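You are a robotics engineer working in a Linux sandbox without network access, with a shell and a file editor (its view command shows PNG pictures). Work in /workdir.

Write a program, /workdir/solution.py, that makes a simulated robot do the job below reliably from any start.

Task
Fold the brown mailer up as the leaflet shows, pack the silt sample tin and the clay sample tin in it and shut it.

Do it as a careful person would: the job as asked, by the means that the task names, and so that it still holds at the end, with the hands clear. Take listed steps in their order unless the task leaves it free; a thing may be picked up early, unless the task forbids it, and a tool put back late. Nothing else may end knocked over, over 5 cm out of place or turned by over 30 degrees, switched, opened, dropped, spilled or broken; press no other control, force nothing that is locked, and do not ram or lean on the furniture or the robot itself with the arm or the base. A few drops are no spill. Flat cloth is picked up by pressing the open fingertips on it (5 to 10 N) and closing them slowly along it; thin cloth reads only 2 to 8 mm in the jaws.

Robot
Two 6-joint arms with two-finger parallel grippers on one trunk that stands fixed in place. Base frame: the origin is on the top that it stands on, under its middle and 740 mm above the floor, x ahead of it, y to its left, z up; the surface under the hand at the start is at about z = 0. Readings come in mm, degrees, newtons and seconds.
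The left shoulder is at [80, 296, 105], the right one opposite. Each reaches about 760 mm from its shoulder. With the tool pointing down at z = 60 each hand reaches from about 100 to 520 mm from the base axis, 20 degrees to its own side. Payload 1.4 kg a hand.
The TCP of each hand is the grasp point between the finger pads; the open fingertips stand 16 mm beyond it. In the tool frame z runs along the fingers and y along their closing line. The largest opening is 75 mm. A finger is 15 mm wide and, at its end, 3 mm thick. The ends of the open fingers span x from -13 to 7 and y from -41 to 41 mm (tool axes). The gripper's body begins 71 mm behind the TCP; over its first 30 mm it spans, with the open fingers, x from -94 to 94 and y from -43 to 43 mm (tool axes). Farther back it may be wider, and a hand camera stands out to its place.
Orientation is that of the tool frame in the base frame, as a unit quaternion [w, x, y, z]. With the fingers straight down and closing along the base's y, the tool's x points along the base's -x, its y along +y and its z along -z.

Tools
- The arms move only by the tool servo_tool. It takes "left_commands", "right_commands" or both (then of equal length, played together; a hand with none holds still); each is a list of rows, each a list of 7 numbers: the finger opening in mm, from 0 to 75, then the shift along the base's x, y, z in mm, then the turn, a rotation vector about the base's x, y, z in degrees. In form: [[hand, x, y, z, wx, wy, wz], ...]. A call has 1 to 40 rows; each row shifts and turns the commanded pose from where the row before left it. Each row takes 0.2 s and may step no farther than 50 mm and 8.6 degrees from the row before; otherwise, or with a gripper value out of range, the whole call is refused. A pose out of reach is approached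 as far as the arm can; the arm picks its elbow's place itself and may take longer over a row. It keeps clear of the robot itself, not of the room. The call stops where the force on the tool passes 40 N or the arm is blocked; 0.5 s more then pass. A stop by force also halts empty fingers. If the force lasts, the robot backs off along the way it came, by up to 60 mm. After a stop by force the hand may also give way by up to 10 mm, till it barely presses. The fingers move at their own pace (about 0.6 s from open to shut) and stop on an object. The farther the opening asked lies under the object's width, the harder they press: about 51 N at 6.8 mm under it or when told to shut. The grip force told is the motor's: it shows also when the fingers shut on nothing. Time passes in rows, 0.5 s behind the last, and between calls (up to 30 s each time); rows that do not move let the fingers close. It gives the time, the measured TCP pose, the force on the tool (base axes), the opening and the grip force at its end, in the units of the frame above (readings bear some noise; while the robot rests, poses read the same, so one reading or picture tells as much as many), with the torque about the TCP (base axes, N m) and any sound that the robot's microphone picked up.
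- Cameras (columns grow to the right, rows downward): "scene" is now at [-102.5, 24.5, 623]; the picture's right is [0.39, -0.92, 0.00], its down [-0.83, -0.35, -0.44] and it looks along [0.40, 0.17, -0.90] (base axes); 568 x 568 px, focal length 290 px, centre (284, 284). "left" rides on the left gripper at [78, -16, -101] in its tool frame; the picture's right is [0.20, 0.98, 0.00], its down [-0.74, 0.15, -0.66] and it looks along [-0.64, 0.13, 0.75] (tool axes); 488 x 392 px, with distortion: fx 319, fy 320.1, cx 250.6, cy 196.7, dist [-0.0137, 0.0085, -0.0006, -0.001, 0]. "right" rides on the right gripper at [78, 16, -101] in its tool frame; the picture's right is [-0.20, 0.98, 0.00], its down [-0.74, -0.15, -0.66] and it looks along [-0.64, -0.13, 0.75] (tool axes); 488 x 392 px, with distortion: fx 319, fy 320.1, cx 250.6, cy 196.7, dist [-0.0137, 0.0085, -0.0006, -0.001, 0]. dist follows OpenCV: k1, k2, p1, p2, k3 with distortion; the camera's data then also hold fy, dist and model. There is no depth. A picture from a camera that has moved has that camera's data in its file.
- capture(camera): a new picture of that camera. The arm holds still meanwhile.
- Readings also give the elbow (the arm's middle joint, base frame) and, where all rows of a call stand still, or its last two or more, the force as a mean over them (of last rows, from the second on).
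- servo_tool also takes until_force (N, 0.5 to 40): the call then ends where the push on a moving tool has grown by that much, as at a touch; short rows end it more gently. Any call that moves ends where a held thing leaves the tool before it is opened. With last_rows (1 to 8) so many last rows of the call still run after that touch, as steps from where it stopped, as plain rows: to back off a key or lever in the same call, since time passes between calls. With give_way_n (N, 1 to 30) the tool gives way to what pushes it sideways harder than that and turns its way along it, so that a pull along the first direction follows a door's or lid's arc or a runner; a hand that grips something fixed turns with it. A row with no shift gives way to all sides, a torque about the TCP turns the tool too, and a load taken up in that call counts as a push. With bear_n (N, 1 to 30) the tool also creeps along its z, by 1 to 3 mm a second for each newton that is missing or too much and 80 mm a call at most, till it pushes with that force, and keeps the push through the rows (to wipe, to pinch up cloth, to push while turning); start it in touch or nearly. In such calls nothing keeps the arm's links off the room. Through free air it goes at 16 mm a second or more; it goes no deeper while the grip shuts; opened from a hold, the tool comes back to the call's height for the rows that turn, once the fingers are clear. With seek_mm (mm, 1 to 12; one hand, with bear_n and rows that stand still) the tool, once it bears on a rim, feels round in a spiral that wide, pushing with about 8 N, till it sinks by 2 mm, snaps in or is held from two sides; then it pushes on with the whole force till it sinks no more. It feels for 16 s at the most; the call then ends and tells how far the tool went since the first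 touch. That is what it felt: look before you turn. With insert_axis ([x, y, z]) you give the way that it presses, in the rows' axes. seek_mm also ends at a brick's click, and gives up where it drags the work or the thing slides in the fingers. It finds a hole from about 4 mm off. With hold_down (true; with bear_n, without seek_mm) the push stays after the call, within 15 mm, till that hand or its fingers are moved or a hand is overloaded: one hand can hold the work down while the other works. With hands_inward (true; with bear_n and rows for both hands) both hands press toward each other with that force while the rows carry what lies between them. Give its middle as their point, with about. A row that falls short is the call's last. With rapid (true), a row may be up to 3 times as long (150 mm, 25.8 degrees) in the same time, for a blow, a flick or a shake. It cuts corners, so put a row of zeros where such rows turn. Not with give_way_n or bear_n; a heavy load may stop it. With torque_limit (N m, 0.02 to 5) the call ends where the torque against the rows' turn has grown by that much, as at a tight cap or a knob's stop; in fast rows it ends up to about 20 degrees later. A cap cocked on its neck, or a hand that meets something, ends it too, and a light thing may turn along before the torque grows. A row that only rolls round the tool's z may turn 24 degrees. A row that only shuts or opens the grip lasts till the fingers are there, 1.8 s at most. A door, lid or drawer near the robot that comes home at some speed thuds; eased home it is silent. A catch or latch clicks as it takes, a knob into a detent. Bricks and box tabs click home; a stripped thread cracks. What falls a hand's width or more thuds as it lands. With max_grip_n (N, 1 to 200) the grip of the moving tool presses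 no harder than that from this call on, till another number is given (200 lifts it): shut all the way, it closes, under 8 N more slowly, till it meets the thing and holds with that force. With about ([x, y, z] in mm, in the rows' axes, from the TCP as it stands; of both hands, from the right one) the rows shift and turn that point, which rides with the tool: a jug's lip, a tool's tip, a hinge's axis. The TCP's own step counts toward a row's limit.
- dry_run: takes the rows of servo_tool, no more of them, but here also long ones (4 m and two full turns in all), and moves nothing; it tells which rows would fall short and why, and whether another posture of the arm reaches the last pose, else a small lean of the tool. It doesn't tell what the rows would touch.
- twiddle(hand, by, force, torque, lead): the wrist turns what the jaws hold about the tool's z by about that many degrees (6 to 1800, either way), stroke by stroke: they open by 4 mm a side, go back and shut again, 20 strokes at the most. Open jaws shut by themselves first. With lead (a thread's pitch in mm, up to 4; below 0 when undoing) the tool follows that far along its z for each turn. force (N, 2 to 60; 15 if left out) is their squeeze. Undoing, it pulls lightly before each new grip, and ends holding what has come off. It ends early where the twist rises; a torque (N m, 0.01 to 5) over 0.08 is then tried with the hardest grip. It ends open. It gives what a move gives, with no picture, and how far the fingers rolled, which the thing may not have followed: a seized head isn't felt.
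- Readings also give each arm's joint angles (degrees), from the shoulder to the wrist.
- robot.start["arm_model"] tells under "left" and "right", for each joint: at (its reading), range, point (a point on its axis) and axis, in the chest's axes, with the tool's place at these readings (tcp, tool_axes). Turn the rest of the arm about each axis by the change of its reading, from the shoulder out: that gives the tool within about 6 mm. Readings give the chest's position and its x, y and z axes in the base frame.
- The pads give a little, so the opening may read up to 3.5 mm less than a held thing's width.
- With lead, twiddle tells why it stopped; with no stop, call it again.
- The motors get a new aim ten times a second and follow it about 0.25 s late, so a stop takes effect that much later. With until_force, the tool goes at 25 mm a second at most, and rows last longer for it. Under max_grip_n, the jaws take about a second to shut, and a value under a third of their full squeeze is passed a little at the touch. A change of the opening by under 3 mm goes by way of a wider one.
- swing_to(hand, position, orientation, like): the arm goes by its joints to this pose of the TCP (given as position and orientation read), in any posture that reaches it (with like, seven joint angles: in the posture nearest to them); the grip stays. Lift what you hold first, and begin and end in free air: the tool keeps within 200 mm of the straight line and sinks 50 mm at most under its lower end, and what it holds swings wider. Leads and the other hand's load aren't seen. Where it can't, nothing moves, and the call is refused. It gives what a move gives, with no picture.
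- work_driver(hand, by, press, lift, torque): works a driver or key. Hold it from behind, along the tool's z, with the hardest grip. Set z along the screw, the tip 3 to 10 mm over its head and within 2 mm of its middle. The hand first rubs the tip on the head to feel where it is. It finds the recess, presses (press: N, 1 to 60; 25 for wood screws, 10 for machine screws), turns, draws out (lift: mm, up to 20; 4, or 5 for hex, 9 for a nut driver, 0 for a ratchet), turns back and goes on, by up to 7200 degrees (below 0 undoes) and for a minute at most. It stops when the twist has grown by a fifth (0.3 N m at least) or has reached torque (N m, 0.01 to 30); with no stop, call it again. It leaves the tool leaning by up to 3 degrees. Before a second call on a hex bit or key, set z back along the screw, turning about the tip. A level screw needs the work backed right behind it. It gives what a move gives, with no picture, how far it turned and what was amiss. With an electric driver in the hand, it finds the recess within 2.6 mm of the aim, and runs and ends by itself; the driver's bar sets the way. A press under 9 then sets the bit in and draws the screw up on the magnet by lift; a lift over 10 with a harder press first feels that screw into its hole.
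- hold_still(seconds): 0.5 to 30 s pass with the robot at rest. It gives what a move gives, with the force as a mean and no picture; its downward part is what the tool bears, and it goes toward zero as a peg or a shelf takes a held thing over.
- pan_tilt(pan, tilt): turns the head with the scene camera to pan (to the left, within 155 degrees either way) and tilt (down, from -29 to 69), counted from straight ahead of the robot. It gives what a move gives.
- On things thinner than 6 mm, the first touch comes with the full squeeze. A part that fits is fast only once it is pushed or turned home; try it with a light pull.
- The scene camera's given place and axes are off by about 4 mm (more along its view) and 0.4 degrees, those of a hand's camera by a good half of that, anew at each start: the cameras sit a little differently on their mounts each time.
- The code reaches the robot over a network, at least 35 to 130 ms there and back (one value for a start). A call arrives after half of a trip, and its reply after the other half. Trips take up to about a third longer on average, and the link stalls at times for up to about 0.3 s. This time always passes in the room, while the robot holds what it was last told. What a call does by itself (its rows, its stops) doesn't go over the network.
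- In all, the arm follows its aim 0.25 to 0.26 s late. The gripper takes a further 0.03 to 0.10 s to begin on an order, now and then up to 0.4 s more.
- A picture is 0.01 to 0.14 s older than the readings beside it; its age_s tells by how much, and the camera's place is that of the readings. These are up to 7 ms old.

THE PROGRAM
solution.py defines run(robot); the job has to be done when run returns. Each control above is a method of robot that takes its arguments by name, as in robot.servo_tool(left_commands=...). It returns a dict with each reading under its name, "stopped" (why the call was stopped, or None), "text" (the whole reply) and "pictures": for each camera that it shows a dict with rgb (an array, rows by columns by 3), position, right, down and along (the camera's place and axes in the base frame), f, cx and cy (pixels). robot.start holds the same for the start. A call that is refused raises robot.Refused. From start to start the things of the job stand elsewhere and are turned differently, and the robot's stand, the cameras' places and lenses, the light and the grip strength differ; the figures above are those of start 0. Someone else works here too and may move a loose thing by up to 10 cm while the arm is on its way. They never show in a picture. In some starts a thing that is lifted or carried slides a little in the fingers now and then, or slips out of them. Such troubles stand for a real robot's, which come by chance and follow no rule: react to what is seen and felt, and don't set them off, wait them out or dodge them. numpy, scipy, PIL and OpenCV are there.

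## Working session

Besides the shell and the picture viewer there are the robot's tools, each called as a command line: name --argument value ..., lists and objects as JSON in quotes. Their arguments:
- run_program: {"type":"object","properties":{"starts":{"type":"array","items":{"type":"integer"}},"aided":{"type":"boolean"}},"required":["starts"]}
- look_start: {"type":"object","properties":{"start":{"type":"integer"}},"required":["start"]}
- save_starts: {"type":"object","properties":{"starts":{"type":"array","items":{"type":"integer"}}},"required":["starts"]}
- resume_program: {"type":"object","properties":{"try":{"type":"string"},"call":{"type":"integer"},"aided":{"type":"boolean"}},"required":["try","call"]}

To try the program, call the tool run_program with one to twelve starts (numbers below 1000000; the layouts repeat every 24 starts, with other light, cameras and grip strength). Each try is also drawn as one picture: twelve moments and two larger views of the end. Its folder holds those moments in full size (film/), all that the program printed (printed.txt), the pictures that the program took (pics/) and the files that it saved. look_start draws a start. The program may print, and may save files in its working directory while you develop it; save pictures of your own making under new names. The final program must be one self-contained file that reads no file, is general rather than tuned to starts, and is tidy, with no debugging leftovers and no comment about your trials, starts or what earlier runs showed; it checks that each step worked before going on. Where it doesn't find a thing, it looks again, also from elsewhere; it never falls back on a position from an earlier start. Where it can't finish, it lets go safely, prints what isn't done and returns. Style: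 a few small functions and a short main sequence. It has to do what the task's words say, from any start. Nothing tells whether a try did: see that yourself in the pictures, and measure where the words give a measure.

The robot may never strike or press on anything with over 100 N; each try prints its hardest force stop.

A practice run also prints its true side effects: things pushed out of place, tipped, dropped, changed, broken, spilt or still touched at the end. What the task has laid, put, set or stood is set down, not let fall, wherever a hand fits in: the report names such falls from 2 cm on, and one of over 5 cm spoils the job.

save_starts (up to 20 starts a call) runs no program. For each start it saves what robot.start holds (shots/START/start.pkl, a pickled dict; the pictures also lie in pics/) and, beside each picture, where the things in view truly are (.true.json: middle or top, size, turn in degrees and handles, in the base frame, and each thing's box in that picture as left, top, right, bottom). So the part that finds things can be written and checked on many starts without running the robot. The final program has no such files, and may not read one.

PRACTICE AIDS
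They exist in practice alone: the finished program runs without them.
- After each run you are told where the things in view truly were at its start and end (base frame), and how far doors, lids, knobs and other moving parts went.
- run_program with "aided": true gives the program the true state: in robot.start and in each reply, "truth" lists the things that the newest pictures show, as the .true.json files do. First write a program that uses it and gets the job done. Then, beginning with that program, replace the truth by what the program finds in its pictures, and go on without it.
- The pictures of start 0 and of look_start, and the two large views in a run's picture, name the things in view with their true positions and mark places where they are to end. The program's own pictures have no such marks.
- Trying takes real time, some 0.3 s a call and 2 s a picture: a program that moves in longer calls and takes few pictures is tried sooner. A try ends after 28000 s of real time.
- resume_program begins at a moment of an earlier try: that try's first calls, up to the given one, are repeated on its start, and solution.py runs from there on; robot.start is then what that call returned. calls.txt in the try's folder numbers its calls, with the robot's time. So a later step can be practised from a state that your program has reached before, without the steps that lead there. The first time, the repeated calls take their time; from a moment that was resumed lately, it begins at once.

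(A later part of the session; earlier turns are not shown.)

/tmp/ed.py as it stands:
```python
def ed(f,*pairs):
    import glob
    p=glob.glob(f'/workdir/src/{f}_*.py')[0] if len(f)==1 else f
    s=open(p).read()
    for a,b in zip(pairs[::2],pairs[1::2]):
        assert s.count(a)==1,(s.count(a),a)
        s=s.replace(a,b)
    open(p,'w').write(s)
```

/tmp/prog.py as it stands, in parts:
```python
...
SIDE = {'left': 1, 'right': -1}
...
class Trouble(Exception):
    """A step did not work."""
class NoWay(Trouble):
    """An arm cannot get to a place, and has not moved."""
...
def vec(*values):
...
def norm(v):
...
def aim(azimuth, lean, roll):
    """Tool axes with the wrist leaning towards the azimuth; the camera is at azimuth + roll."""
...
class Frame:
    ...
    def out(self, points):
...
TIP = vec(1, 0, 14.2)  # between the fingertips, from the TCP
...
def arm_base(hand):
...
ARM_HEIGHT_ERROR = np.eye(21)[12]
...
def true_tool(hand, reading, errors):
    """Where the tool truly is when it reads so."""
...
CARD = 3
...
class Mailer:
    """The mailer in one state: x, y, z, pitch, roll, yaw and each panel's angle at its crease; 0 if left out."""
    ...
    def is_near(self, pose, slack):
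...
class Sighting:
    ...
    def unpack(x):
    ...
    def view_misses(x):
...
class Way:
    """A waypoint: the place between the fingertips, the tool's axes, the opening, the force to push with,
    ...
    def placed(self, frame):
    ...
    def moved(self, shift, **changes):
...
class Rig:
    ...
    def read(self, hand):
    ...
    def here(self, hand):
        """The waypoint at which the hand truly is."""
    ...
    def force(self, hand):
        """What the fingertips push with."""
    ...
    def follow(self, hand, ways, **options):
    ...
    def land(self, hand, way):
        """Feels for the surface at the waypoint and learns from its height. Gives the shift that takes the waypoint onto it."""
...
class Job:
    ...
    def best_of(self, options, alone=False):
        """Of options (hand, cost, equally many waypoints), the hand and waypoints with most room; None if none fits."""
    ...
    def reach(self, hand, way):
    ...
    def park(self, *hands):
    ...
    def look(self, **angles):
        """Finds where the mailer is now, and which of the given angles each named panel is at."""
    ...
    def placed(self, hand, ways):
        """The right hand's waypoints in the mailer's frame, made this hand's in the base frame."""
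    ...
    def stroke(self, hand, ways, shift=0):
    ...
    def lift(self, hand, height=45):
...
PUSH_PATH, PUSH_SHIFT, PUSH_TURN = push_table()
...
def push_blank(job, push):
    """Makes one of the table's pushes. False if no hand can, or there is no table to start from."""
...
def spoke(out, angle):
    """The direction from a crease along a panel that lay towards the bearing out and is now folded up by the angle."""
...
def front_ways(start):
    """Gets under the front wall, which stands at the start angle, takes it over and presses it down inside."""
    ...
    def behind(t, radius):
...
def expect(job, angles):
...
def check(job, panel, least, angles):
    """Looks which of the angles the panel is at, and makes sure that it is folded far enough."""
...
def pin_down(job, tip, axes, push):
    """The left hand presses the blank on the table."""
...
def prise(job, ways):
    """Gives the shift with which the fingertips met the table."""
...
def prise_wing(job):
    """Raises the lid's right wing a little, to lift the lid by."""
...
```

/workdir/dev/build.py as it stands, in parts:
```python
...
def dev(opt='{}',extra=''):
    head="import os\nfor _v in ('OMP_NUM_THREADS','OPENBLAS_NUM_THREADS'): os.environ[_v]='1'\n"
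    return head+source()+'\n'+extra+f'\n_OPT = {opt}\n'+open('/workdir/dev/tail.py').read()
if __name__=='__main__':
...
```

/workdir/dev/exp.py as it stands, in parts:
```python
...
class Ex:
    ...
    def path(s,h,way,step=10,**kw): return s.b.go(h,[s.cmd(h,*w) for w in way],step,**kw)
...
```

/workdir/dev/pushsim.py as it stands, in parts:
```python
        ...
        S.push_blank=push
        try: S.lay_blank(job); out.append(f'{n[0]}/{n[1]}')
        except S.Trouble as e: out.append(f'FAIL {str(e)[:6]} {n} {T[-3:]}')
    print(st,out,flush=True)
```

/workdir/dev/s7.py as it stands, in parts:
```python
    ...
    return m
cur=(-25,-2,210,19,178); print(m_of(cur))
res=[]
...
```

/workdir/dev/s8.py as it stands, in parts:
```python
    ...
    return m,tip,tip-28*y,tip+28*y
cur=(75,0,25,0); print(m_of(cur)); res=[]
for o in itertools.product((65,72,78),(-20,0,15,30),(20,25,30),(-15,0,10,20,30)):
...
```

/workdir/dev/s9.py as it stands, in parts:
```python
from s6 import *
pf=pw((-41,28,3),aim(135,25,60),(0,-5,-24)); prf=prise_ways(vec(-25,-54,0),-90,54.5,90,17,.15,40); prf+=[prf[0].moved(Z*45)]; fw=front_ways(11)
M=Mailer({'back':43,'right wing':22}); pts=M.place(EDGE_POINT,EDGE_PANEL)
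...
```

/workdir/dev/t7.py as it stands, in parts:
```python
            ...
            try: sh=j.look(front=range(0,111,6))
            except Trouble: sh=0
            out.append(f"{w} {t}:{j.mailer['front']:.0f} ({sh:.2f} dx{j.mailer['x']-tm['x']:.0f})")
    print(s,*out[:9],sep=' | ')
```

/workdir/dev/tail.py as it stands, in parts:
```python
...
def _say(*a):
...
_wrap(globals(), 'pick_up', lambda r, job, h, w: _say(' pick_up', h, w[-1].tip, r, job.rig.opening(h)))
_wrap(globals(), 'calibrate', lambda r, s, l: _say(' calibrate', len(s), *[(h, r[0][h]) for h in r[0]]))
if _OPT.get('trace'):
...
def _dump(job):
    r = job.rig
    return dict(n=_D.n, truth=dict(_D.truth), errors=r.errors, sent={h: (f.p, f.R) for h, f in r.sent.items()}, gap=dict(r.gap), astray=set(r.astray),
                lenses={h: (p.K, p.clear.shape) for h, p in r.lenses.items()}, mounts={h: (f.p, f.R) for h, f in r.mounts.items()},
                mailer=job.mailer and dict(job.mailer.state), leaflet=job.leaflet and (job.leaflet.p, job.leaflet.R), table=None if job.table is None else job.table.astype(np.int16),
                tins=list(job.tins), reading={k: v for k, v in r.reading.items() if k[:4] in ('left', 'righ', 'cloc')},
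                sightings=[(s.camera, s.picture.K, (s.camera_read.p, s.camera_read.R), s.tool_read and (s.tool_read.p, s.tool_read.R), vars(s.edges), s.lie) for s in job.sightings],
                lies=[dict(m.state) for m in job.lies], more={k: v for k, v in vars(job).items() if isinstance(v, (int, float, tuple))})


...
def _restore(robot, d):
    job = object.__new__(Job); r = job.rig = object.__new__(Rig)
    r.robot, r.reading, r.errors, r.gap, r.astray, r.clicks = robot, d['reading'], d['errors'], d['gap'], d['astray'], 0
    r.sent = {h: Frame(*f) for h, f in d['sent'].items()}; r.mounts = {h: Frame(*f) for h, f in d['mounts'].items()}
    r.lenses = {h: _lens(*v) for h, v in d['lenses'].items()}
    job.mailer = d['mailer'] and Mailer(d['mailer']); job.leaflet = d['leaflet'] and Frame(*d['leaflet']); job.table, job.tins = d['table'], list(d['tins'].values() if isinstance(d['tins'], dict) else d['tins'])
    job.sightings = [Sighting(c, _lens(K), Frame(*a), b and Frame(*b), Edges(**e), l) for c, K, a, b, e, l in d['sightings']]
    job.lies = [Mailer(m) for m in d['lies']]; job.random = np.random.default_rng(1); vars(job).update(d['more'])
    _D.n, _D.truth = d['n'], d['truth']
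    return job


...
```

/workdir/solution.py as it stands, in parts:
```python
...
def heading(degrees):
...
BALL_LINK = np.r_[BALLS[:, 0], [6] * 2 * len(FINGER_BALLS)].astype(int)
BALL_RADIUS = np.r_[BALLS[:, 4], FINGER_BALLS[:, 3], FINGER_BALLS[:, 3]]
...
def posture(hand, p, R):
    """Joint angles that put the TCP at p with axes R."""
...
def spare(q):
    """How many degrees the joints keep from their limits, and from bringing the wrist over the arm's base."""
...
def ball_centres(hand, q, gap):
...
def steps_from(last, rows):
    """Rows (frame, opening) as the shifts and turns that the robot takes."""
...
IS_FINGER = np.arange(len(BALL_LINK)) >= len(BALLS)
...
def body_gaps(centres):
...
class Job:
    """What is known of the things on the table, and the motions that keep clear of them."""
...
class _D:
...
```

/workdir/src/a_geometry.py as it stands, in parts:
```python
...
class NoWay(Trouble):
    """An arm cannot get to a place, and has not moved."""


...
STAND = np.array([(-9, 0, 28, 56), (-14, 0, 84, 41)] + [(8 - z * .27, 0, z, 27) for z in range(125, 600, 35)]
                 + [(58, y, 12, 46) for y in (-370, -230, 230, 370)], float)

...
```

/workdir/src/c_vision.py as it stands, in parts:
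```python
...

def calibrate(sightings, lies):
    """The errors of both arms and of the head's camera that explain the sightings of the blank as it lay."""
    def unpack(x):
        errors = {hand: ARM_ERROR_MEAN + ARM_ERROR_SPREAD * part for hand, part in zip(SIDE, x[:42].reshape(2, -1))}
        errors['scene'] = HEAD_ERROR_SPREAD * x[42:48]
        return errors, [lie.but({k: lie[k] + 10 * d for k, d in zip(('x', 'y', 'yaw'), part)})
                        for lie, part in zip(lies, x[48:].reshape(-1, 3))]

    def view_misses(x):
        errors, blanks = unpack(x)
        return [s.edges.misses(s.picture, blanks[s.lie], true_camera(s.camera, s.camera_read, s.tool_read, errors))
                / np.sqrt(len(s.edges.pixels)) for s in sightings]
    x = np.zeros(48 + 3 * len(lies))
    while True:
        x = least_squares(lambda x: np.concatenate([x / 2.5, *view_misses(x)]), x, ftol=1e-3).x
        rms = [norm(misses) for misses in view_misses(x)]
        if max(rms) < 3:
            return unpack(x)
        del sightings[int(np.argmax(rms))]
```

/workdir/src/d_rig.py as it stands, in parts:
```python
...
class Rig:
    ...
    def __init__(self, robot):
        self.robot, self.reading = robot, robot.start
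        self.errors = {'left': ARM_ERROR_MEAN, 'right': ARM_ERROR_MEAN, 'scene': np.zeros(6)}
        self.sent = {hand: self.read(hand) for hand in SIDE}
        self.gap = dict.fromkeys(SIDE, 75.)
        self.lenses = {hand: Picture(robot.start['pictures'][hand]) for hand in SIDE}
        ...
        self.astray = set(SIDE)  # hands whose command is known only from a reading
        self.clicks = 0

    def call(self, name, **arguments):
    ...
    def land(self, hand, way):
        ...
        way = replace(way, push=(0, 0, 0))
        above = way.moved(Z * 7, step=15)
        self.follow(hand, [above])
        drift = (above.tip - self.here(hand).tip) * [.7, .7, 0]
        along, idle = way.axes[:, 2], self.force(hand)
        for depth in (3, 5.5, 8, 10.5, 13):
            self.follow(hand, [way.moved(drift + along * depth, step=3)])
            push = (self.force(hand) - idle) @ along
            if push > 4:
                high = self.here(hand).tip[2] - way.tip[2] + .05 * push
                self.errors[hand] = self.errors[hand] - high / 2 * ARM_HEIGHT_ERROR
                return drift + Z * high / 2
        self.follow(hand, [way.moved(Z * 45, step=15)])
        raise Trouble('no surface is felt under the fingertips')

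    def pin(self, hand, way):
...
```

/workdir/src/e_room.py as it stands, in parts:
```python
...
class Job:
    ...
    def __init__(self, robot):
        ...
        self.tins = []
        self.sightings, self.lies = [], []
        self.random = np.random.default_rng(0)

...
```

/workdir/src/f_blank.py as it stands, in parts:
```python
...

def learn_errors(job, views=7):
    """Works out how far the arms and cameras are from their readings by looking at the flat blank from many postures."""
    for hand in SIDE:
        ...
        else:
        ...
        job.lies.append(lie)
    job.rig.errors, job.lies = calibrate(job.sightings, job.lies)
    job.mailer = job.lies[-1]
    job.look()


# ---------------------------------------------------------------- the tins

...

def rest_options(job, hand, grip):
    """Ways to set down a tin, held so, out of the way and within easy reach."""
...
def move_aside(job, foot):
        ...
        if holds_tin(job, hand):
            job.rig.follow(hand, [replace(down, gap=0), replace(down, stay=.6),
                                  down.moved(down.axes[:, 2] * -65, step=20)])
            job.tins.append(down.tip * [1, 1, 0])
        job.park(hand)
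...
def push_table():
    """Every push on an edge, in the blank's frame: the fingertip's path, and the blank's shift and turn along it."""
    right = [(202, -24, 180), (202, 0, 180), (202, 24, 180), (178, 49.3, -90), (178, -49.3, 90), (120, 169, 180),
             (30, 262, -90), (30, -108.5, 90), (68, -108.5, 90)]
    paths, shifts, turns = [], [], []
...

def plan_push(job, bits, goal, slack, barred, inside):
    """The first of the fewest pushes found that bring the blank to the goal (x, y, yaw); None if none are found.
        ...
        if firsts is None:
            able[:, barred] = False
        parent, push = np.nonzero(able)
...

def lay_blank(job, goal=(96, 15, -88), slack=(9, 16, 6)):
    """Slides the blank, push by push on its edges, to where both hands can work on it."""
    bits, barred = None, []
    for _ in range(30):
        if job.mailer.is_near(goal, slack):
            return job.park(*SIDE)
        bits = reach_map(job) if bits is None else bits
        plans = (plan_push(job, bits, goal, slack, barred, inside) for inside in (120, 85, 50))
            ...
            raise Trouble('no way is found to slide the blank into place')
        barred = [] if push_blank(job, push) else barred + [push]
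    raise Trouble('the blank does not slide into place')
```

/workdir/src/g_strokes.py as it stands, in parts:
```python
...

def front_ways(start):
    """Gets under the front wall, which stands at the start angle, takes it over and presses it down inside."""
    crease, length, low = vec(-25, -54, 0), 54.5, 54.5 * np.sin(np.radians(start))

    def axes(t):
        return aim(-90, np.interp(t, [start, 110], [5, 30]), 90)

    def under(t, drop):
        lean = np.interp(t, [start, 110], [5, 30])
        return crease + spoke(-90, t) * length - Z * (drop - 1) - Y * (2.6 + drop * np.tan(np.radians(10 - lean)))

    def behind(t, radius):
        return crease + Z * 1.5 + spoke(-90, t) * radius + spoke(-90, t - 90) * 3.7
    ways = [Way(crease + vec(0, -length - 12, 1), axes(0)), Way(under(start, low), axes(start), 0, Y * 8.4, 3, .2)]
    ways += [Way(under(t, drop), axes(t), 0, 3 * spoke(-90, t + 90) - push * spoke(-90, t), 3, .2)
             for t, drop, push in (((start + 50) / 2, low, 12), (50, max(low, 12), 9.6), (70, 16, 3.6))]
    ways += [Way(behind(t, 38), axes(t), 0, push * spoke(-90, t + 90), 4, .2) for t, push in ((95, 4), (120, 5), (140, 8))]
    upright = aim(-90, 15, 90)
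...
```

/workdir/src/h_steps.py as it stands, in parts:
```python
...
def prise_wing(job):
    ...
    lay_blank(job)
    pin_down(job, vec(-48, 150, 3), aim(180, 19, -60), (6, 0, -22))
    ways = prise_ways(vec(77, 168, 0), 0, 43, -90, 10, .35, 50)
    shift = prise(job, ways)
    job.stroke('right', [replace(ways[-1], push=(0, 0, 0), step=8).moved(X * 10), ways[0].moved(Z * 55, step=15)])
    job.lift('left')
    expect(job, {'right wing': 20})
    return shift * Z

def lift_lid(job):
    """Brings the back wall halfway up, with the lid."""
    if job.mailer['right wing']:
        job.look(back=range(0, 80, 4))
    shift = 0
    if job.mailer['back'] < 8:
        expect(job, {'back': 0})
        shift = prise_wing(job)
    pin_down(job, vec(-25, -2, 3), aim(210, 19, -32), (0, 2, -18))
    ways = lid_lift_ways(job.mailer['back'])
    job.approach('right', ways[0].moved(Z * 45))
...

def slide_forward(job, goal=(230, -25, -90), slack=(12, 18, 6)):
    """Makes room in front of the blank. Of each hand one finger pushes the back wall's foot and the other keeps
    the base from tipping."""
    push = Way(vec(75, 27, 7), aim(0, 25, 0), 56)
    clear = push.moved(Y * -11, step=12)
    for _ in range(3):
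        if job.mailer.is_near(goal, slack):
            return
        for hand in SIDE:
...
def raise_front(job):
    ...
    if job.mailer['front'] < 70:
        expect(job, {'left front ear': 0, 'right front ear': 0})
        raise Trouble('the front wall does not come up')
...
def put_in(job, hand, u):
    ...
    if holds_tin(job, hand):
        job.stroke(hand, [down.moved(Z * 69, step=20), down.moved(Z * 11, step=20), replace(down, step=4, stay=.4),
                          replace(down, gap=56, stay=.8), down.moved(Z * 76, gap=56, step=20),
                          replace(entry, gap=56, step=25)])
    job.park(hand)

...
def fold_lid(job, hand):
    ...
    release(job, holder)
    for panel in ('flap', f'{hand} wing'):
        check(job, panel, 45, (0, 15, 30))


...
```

```bash
cd /workdir/dev; cp -r ../src /tmp/src_080; cat > e1.py <<'E'
from ed import ed
ed('a',"+ [(58, y, 12, 46) for y in (-370, -230, 230, 370)], float)","+ [(58, y, 12, 60) for y in (-370, -230, 230, 370)], float)",
 '"""An arm cannot get to a place, and has not moved."""','"""A hand cannot work at a place, and has touched nothing."""')
ed('d','''        self.clicks = 0
''','''        self.touches = []  # hand, its reading and the true height of its fingertips
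        self.clicks = 0
''','''        above = way.moved(Z * 7, step=15)
        self.follow(hand, [above])
        drift = (above.tip - self.here(hand).tip) * [.7, .7, 0]
        along, idle = way.axes[:, 2], self.force(hand)
        for depth in (3, 5.5, 8, 10.5, 13):
            self.follow(hand, [way.moved(drift + along * depth, step=3)])
            push = (self.force(hand) - idle) @ along
            if push > 4:
                high = self.here(hand).tip[2] - way.tip[2] + .05 * push
                self.errors[hand] = self.errors[hand] - high / 2 * ARM_HEIGHT_ERROR
                return drift + Z * high / 2
        self.follow(hand, [way.moved(Z * 45, step=15)])
        raise Trouble('no surface is felt under the fingertips')
''','''        above = way.moved(Z * 17, step=15)
        self.follow(hand, [above])
        drift = (above.tip - self.here(hand).tip) * [.7, .7, 0]
        along, idle = way.axes[:, 2], self.force(hand)
        for height in (11, 6, 1.5, -3, -6, -9, -12):
            self.follow(hand, [way.moved(drift + (Z if height > 0 else -along) * height, step=3)])
            push = (self.force(hand) - idle) @ along
            if push > (7 if height > 0 else 4):
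                surface = way.tip[2] - .05 * push
                high = self.here(hand).tip[2] - surface
                self.touches.append((hand, self.read(hand), surface))
                self.errors[hand] = self.errors[hand] - high / 2 * ARM_HEIGHT_ERROR
                return drift + Z * high / 2
            if height > 5:
                idle = self.force(hand)
        self.follow(hand, [way.moved(Z * 45, step=15)])
        raise NoWay('no surface is felt under the fingertips')
''')
ed('c','''def calibrate(sightings, lies):
    """The errors of both arms and of the head's camera that explain the sightings of the blank as it lay."""''',
'''def calibrate(sightings, lies, touches):
    """The errors of both arms and of the head's camera that explain the touches and the sightings of the blank as it lay."""''',
'''                / np.sqrt(len(s.edges.pixels)) for s in sightings]
''','''                / np.sqrt(len(s.edges.pixels)) for s in sightings]

    def touch_misses(x):
        errors = unpack(x)[0]
        return [(true_tool(hand, reading, errors[hand]).out(TIP)[2] - height) / 2 for hand, reading, height in touches]
''',"np.concatenate([x / 2.5, *view_misses(x)])","np.concatenate([x / 2.5, touch_misses(x), *view_misses(x)])")
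ed('e',"        self.sightings, self.lies = [], []\n","        self.sightings, self.lies, self.barred = [], [], []\n")
ed('f','''def learn_errors(job, views=7):
    """Works out how far the arms and cameras are from their readings by looking at the flat blank from many postures."""''',
'''def touch_blank(job, hand):
    spots = job.mailer.frame.out(np.array([(0, v, CARD) for v in range(-70, 221, 40)] + [(u, 0, CARD) for u in (-170, 170)]))
    found = job.best_of([(hand, abs(norm(spot - arm_base(hand)) - 230) / 10,
                          [Way(spot + Z * z, aim(0, 0, roll)) for z in (45, 0)]) for spot in spots for roll in range(0, 360, 30)],
                        alone=True)
    if found:
        with suppress(NoWay):
            job.reach(hand, found[1][0])
            job.rig.land(hand, found[1][1])
            job.lift(hand)
        job.park(hand)


def refit(job):
    job.rig.errors, job.lies = calibrate(job.sightings, job.lies, job.rig.touches)
    job.mailer = job.lies[-1]
    job.look()


def learn_errors(job, views=7):
    """Works out how far the arms and cameras are from their readings by looking at the flat blank from many postures
    and by touching it."""''',
'''    job.rig.errors, job.lies = calibrate(job.sightings, job.lies)
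    job.mailer = job.lies[-1]
    job.look()


# ------''','''    refit(job)
    for hand in SIDE:
        touch_blank(job, hand)
    refit(job)


# ------''',
'''def rest_options(''','''def set_down(job, hand, down, gap):
    """Lowers the held tin to the waypoint, or till it stands, and opens the fingers."""
    rig = job.rig
    rig.follow(hand, [down.moved(Z * 18, gap=0, step=20)])
    if not rig.follow(hand, [replace(down, gap=0, step=4)], until_force=20):
        down = rig.here(hand)
    rig.follow(hand, [replace(down, gap=0, stay=.2), replace(down, gap=gap, stay=.8),
                      down.moved(down.axes[:, 2] * -70, gap=gap, step=20)])


def rest_options(''',
'''            job.rig.follow(hand, [replace(down, gap=0), replace(down, stay=.6),
                                  down.moved(down.axes[:, 2] * -65, step=20)])
''','''            set_down(job, hand, down, 75)
''',
"(178, -49.3, 90), (120, 169, 180),\n             (30, 262, -90),","(178, -49.3, 90), (160, -50, 90),\n             (120, 169, 180), (30, 262, -90),",
"def plan_push(job, bits, goal, slack, barred, inside):","def plan_push(job, bits, goal, slack, inside):",
"able[:, barred] = False","able[:, job.barred] = False",
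'''    except Trouble:
        return False
    job.rig.follow''','''    except NoWay:
        return False
    job.rig.follow''',
'''def lay_blank(job, goal=(96, 15, -88), slack=(9, 16, 6)):
    """Slides the blank, push by push on its edges, to where both hands can work on it."""
    bits, barred = None, []
    for _ in range(30):
        if job.mailer.is_near(goal, slack):
            return job.park(*SIDE)
''','''def lay_blank(job, leeway=1, goal=(95, 5, -94), slack=(8, 14, 5)):
    """Slides the blank, push by push on its edges, to where both hands can work on it."""
    bits = None
    for _ in range(40):
        if job.mailer.is_near(goal, leeway * vec(*slack)):
            return job.park(*SIDE)
''',"plan_push(job, bits, goal, slack, barred, inside)","plan_push(job, bits, goal, slack, inside)",
"        barred = [] if push_blank(job, push) else barred + [push]\n",
"""        job.barred += [other for other, path in enumerate(PUSH_PATH)
                       if norm(path[0] - PUSH_PATH[push, 0]) < 1 and norm(path[-1] - PUSH_PATH[push, -1]) < 25]
        if push_blank(job, push):
            job.barred = []
""")
ed('g','''def front_ways(start):
    """Gets under the front wall, which stands at the start angle, takes it over and presses it down inside."""
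    crease, length, low = vec(-25, -54, 0), 54.5, 54.5 * np.sin(np.radians(start))

    def axes(t):
        return aim(-90, np.interp(t, [start, 110], [5, 30]), 90)

    def under(t, drop):
        lean = np.interp(t, [start, 110], [5, 30])
        return crease + spoke(-90, t) * length - Z * (drop - 1) - Y * (2.6 + drop * np.tan(np.radians(10 - lean)))
''','''def front_ways():
    """Gets under the front wall, which is prised up a little, takes it over and presses it down inside.

    The fingers rise faster than the wall's edge, which would jam if it had to slide up them."""
    crease, length = vec(-25, -54, 0), 54.5

    def lean(t):
        return np.interp(t, [22, 70, 110], [5, 12, 30])

    def axes(t):
        return aim(-90, lean(t), 90)

    def under(t, drop):
        return crease + spoke(-90, t) * length - Z * (drop - 1) - Y * (2.6 + drop * np.tan(np.radians(10 - lean(t))))
''','''Way(under(start, low), axes(start), 0, Y * 8.4, 3, .2)]''','''Way(under(22, 20), axes(22), 0, Y * 6, 3, .2)]''',
"((start + 50) / 2, low, 12), (50, max(low, 12), 9.6), (70, 16, 3.6))]","(36, 18, 9), (52, 15.5, 7), (70, 13, 3.6))]",
"    ways += [Way(behind(t, 38), axes(t), 0, push * spoke(-90, t + 90), 4, .2) for t, push in ((95, 4), (120, 5), (140, 8))]",
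"""    ways += [Way(behind(t, radius), axes(t), 0, push * spoke(-90, t + 90), 4, .2)
             for t, radius, push in ((92, 42, 4), (120, 40, 5), (140, 38, 8))]""")
ed('h','''    lay_blank(job)
    pin_down(job, vec(-48, 150, 3)''','''    pin_down(job, vec(-48, 150, 3)''',
'''    if job.mailer['right wing']:
        job.look(back=range(0, 80, 4))
    shift = 0
    if job.mailer['back'] < 8:
        expect(job, {'back': 0})
        shift = prise_wing(job)
    pin_down(job, vec(-25, -2, 3), aim(210, 19, -32), (0, 2, -18))
''','''    if job.mailer['right wing']:
        job.look(**{'back': range(0, 80, 4), 'right wing': range(0, 61, 6)})
    if job.mailer['back'] < 8:
        expect(job, {'back': 0})
        lay_blank(job, leeway=1.7)
    shift = 0 if job.mailer['back'] or job.mailer['right wing'] > 12 else prise_wing(job)
    pin_down(job, vec(-48, 12, 3), aim(230, 23, -35), (2, 2.5, -19))
''',
'''def slide_forward(job, goal=(230, -25, -90), slack=(12, 18, 6)):''','''def slide_forward(job, goal=(225, -25, -89)):''',
"push = Way(vec(75, 27, 7), aim(0, 25, 0), 56)","push = Way(vec(74, 29, 7), aim(20, 27, 0), 56)",
"        if job.mailer.is_near(goal, slack):\n","        if job.mailer['x'] > goal[0] - 12:\n",
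'''    shift = prise(job, ways)
    job.stroke('right', [replace(ways[-1], push=(0, 0, 0), step=8).moved((0, -16, 8)), ways[0].moved((0, -4, 25))])
    job.look()
    job.stroke('right', front_ways(11), shift * Z)
''','''    while job.mailer['front'] < 20:
        shift = prise(job, ways)
        job.stroke('right', [replace(ways[-1], push=(0, 0, 0), step=8).moved((0, -16, 8)), ways[0].moved((0, -4, 35))])
        expect(job, {'front': job.mailer['front'] + 11})
    job.look()
    expect(job, {'front': 19})
    job.stroke('right', front_ways(), shift * Z)
''',"expect(job, {'left front ear': 0, 'right front ear': 0})","expect(job, {'front': 19, 'left front ear': 0, 'right front ear': 0})",
'''        job.stroke(hand, [down.moved(Z * 69, step=20), down.moved(Z * 11, step=20), replace(down, step=4, stay=.4),
                          replace(down, gap=56, stay=.8), down.moved(Z * 76, gap=56, step=20),
                          replace(entry, gap=56, step=25)])
''','''        job.stroke(hand, [down.moved(Z * 69, step=20)])
        set_down(job, hand, *job.placed(hand, [down]), 56)
        job.stroke(hand, [replace(entry, gap=56, step=25)])
''','''    for panel in ('flap', f'{hand} wing'):
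        check(job, panel, 45, (0, 15, 30))
''','''    check(job, 'flap', 45, (0, 12))
    check(job, f'{hand} wing', 45, (0, 15, 30))
''')
ed('/workdir/dev/tail.py',"lambda r, s, l: _say(' calibrate', len(s),","lambda r, s, l, t: _say(' calibrate', len(s), 'touch', [(h[0], round(true_tool(h, f, r[0][h]).out(TIP)[2] - z)) for h, f, z in t],",
 "lies=[dict(m.state) for m in job.lies],","lies=[dict(m.state) for m in job.lies], touches=[(h, f.p, f.R, z) for h, f, z in r.touches],",
 "    job.lies = [Mailer(m)","    r.touches = [(h, Frame(p, R), z) for h, p, R, z in d.get('touches', [])]; job.barred = []\n    job.lies = [Mailer(m)")
E
python3 e1.py; sed -i 's/fw=front_ways(11)/fw=front_ways()/' s9.py; python3 s9.py | sed -n '1p;6,13p'; sed -i 's/^cur=(75,0,25,0); print(m_of(cur)); res=\[\]/cur=(64.5,20,27,20); print(m_of(cur)); raise SystemExit/' s8.py; python3 s8.py; sed -i 's/^cur=(-25,-2,210,19,178); print(m_of(cur))/cur=(-48,12,230,23,195); print(m_of(cur)); raise SystemExit/' s7.py; python3 s7.py
(timeout 550 python3 pushsim.py 4 0 2 6 1 3 > /tmp/p1.txt 2>&1 &  timeout 550 python3 pushsim.py 4 7 10 16 4 8 > /tmp/p2.txt 2>&1; wait); cat /tmp/p1.txt /tmp/p2.txt | grep -v "ALL OK"
```

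```text
selfL leafL jL selfR jR arms lidleaf
(220, -60, -90) [45. 75. 24. 20. 24. 17. 40.]  (220, -45, -90) [46. 73. 24. 20. 23. 17. 39.]
(220, -25, -90) [48. 66. 25. 20. 22. 17. 39.]  (220, 0, -90) [50. 63. 25. 26. 20. 17. 35.]
(220, 20, -90) [51. 59. 24. 35. 18.  8. 31.]  (220, -25, -100) [46. 62. 18. 33. 18.  1. 34.]
(220, -25, -80) [50. 77. 31. 12. 25. 17. 39.]
(235, -60, -90) [44. 60. 22. 32. 24. 17. 26.]  (235, -45, -90) [46. 57. 22. 32. 24. 17. 26.]
(235, -25, -90) [47. 51. 23. 32. 22. 17. 26.]  (235, 0, -90) [49. 47. 23. 38. 20. 14. 21.]
(235, 20, -90) [51. 44. 23. 40. 18.  4. 18.]  (235, -25, -100) [45. 46. 16. 43. 18. -5. 21.]
(235, -25, -80) [50. 62. 29. 25. 26. 17. 26.]
(array([20.,  2., 19., 27., 26.]), array([74., 29.,  7.]), array([84.,  2.,  7.]), array([64., 55.,  7.]))
[ 7. 48.  4. 35.]
0 ['5/0', '4/0', '4/0', '4/0']
2 ['6/0', '4/0', '4/0', '6/0']
6 ['3/0', '3/0', '3/0', '2/0']
1 ['11/0', '9/0', '9/0', '9/0']
3 ['15/0', '9/0', '12/0', '9/0']
7 ['6/0', '3/0', '4/0', '3/0']
10 ['4/0', '6/0', '4/0', '3/0']
trouble 2 38 Trouble('a sample tin cannot be moved aside') ['clear_table:1237', 'move_aside:1220'] 
trouble 2 38 Trouble('a sample tin cannot be moved aside') ['clear_table:1237', 'move_aside:1220'] 
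trouble 2 38 Trouble('a sample tin cannot be moved aside') ['clear_table:1237', 'move_aside:1220'] 
trouble 2 38 Trouble('a sample tin cannot be moved aside') ['clear_table:1237', 'move_aside:1220'] 
trouble 2 38 Trouble('a sample tin cannot be moved aside') ['clear_table:1237', 'move_aside:1220'] 
FAILED 2 Trouble(Trouble('a sample tin cannot be moved aside')) ['persist:1883'] 
16 ['FAIL no way [0, 0] []', 'FAIL no way [0, 0] []', 'FAIL no way [0, 0] []', 'FAIL no way [0, 0] []']
4 ['14/0', '11/0', '9/0', '10/0']
8 ['10/0', '10/0', '10/0', '12/0']
```

```bash
cd /workdir/dev; cat build.py; cat > probe_extra.py <<'E'

def run(robot):
    job = Job(robot); _D.job = job; rig = job.rig; job.park(*SIDE); h = 'left'
    for y in (140, 155, 170, 185, 200, 215, 230):
        out = []
        for x in range(-20, 161, 20):
            best = None
            for az, lean, roll in np.ndindex(12, 2, 12):
                A = aim(az * 30, (30, 45)[lean], roll * 30)
                q = posture(h, np.array([vec(x, y, z) - A @ TIP for z in (100, 0)]), A)
                if spare(q).min() < 3 or heading(az * 30) @ (vec(x, y, 0) - vec(58, 250, 0)) < .6 * norm(vec(x, y, 0) - vec(58, 250, 0)): continue
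                g = (body_gaps(ball_centres(h, q, 0)) - BALL_RADIUS)[:, (BALL_LINK > 1) & ~IS_FINGER].min()
                if best is None or g > best[0]: best = g, A
            if not best or best[0] < 8: out.append('  ?'); continue
            zs = np.arange(102, -7, -3); rows = [(Frame(vec(x, y, z) - best[1] @ TIP, best[1]), 0) for z in zs]
            text = robot.dry_run(left_commands=steps_from(rig.sent[h], rows))['text']
            r = [int(k) for k in re.findall(r'\(row (\d+)', text)]
            out.append(f'{zs[r[0] - 1]:3d}' if r else '  .')
            if (x, y) == (60, 200): print(text[:400])
        print(y, *out)
E
python3 - <<'E'
import build
open('/workdir/solution.py','w').write(build.dev('{}')+open('probe_extra.py').read())
E
```

```text
import glob,sys,types
def source(upto='z'): return ''.join(open(f).read() for f in sorted(glob.glob('/workdir/src/?_*.py')) if f.split('/')[-1][0]<=upto)
def load(upto='z'):
    open('/tmp/prog.py','w').write(source(upto)); sys.path.insert(0,'/tmp'); import prog; return prog
def dev(opt='{}',extra=''):
    head="import os\nfor _v in ('OMP_NUM_THREADS','OPENBLAS_NUM_THREADS'): os.environ[_v]='1'\n"
    return head+source()+'\n'+extra+f'\n_OPT = {opt}\n'+open('/workdir/dev/tail.py').read()
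if __name__=='__main__':
    # build.py final | build.py "dict(stop=5)" [extra file]
    a=sys.argv[1] if len(sys.argv)>1 else '{}'
    open('/workdir/solution.py','w').write(source() if a=='final' else dev(a,open(sys.argv[2]).read() if len(sys.argv)>2 else ''))
```

run_program --starts '[0]' --aided true

```text
start 0: the program ran to its end; ended at 9 s after 7 calls; force stops 0; side effects: none; picture: runs/081_start0/film.png
truly, at the start (base frame, mm): brown mailer middle [136.0, 154.0, 2.0], turned -89.0 degrees; silt sample tin middle [117.0, 486.0, 12.0], turned 150.0 degrees; brown mailer inside top [140.0, 154.0, 3.0], turned -89.0 degrees; clay sample tin middle [338.0, -176.0, 12.0], turned 123.0 degrees; brown mailer tuck flap middle [374.0, 158.0, 2.0], turned to -0.0 degrees (shut 90.0, open 0.0); brown mailer left lid wing middle [297.0, 253.0, 2.0], turned to 0.0 degrees (shut 90.0, open 0.0); brown mailer lid middle [298.0, 156.0, 2.0], turned to -0.0 degrees (shut 90.0, open 0.0); mailer leaflet middle [517.0, 105.0, 133.0], turned -80.0 degrees; brown mailer left back ear middle [215.0, 263.0, 2.0], turned to 0.0 degrees (shut 90.0, open 0.0); brown mailer back wall middle [218.0, 155.0, 2.0], turned to -0.0 degrees (shut 90.0, open 0.0); brown mailer right lid wing middle [300.0, 59.0, 2.0], turned to 0.0 degrees (shut 90.0, open 0.0); brown mailer right back ear middle [218.0, 46.0, 2.0], turned to 0.0 degrees (shut 90.0, open 0.0); brown mailer left outer wall middle [134.0, 270.0, 2.0], turned to -0.0 degrees (shut 90.0, open 0.0); brown mailer left wall top middle [134.0, 300.0, 2.0], turned to 0.0 degrees (shut 90.0, open 0.0); brown mailer left inner wall middle [133.0, 331.0, 2.0], turned to 0.0 degrees (shut 90.0, open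 0.0); brown mailer right outer wall middle [138.0, 38.0, 2.0], turned to -0.0 degrees (shut 90.0, open 0.0)
truly, at the end (base frame, mm): brown mailer middle [136.0, 154.0, 2.0], turned -89.0 degrees; brown mailer inside top [140.0, 154.0, 3.0], turned -89.0 degrees; clay sample tin middle [338.0, -176.0, 12.0], turned 123.0 degrees; brown mailer left lid wing middle [297.0, 253.0, 2.0], turned to 0.0 degrees (shut 90.0, open 0.0); brown mailer lid middle [298.0, 156.0, 2.0], turned to -0.0 degrees (shut 90.0, open 0.0); brown mailer left back ear middle [215.0, 263.0, 2.0], turned to 0.0 degrees (shut 90.0, open 0.0); brown mailer tuck flap middle [374.0, 158.0, 2.0], turned to -0.0 degrees (shut 90.0, open 0.0); brown mailer back wall middle [218.0, 155.0, 2.0], turned to -0.0 degrees (shut 90.0, open 0.0); brown mailer left outer wall middle [134.0, 270.0, 2.0], turned to -0.0 degrees (shut 90.0, open 0.0); brown mailer left wall top middle [134.0, 300.0, 2.0], turned to 0.0 degrees (shut 90.0, open 0.0); mailer leaflet middle [517.0, 105.0, 133.0], turned -80.0 degrees; brown mailer right lid wing middle [300.0, 59.0, 2.0], turned to 0.0 degrees (shut 90.0, open 0.0); brown mailer left inner wall middle [133.0, 331.0, 2.0], turned to 0.0 degrees (shut 90.0, open 0.0); brown mailer right back ear middle [218.0, 46.0, 2.0], turned to 0.0 degrees (shut 90.0, open 0.0); brown mailer left front ear middle [54.0, 261.0, 2.0], turned to -0.0 degrees (shut 90.0, open 0.0); brown mailer front wall middle [55.0, 152.0, 2.0], turned to 0.0 degrees (shut 90.0, open 0.0)
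truly, parts that move: brown mailer tuck flap turns from 90 (shut) to 0 (open) degrees: -0 at the start, -0 to -0 on the way, -0 at the end; brown mailer left lid wing turns from 90 (shut) to 0 (open) degrees: 0 at the start, 0 to 0 on the way, 0 at the end; brown mailer lid turns from 90 (shut) to 0 (open) degrees: -0 at the start, -0 to -0 on the way, -0 at the end; brown mailer left back ear turns from 90 (shut) to 0 (open) degrees: 0 at the start, 0 to 0 on the way, 0 at the end; brown mailer back wall turns from 90 (shut) to 0 (open) degrees: -0 at the start, -0 to -0 on the way, -0 at the end; brown mailer right lid wing turns from 90 (shut) to 0 (open) degrees: 0 at the start, 0 to 0 on the way, 0 at the end; brown mailer right back ear turns from 90 (shut) to 0 (open) degrees: 0 at the start, 0 to 0 on the way, 0 at the end; brown mailer left outer wall turns from 90 (shut) to 0 (open) degrees: -0 at the start, -0 to -0 on the way, -0 at the end
140   ?   ?   ?   ?   ?   ?   ?   ?   ?   ?
155   ?   ?   ?   ?   ?   ?   ?   ?   ?   ?
170   ?   ?   ?   ?   ?   ?   ?   ?   ?   ?
185   ?   ?   ?   ?   ?   ?   ?   ?   ?   ?
200   ?   ?   ?   ?   ?   ?   ?   ?   ?   ?
215   ?   ?   ?   ?   ?   ?   ?   ?   ?   .
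230   ?   ?   ?   ?   ?   ?   ?   ?   ?   ?
```

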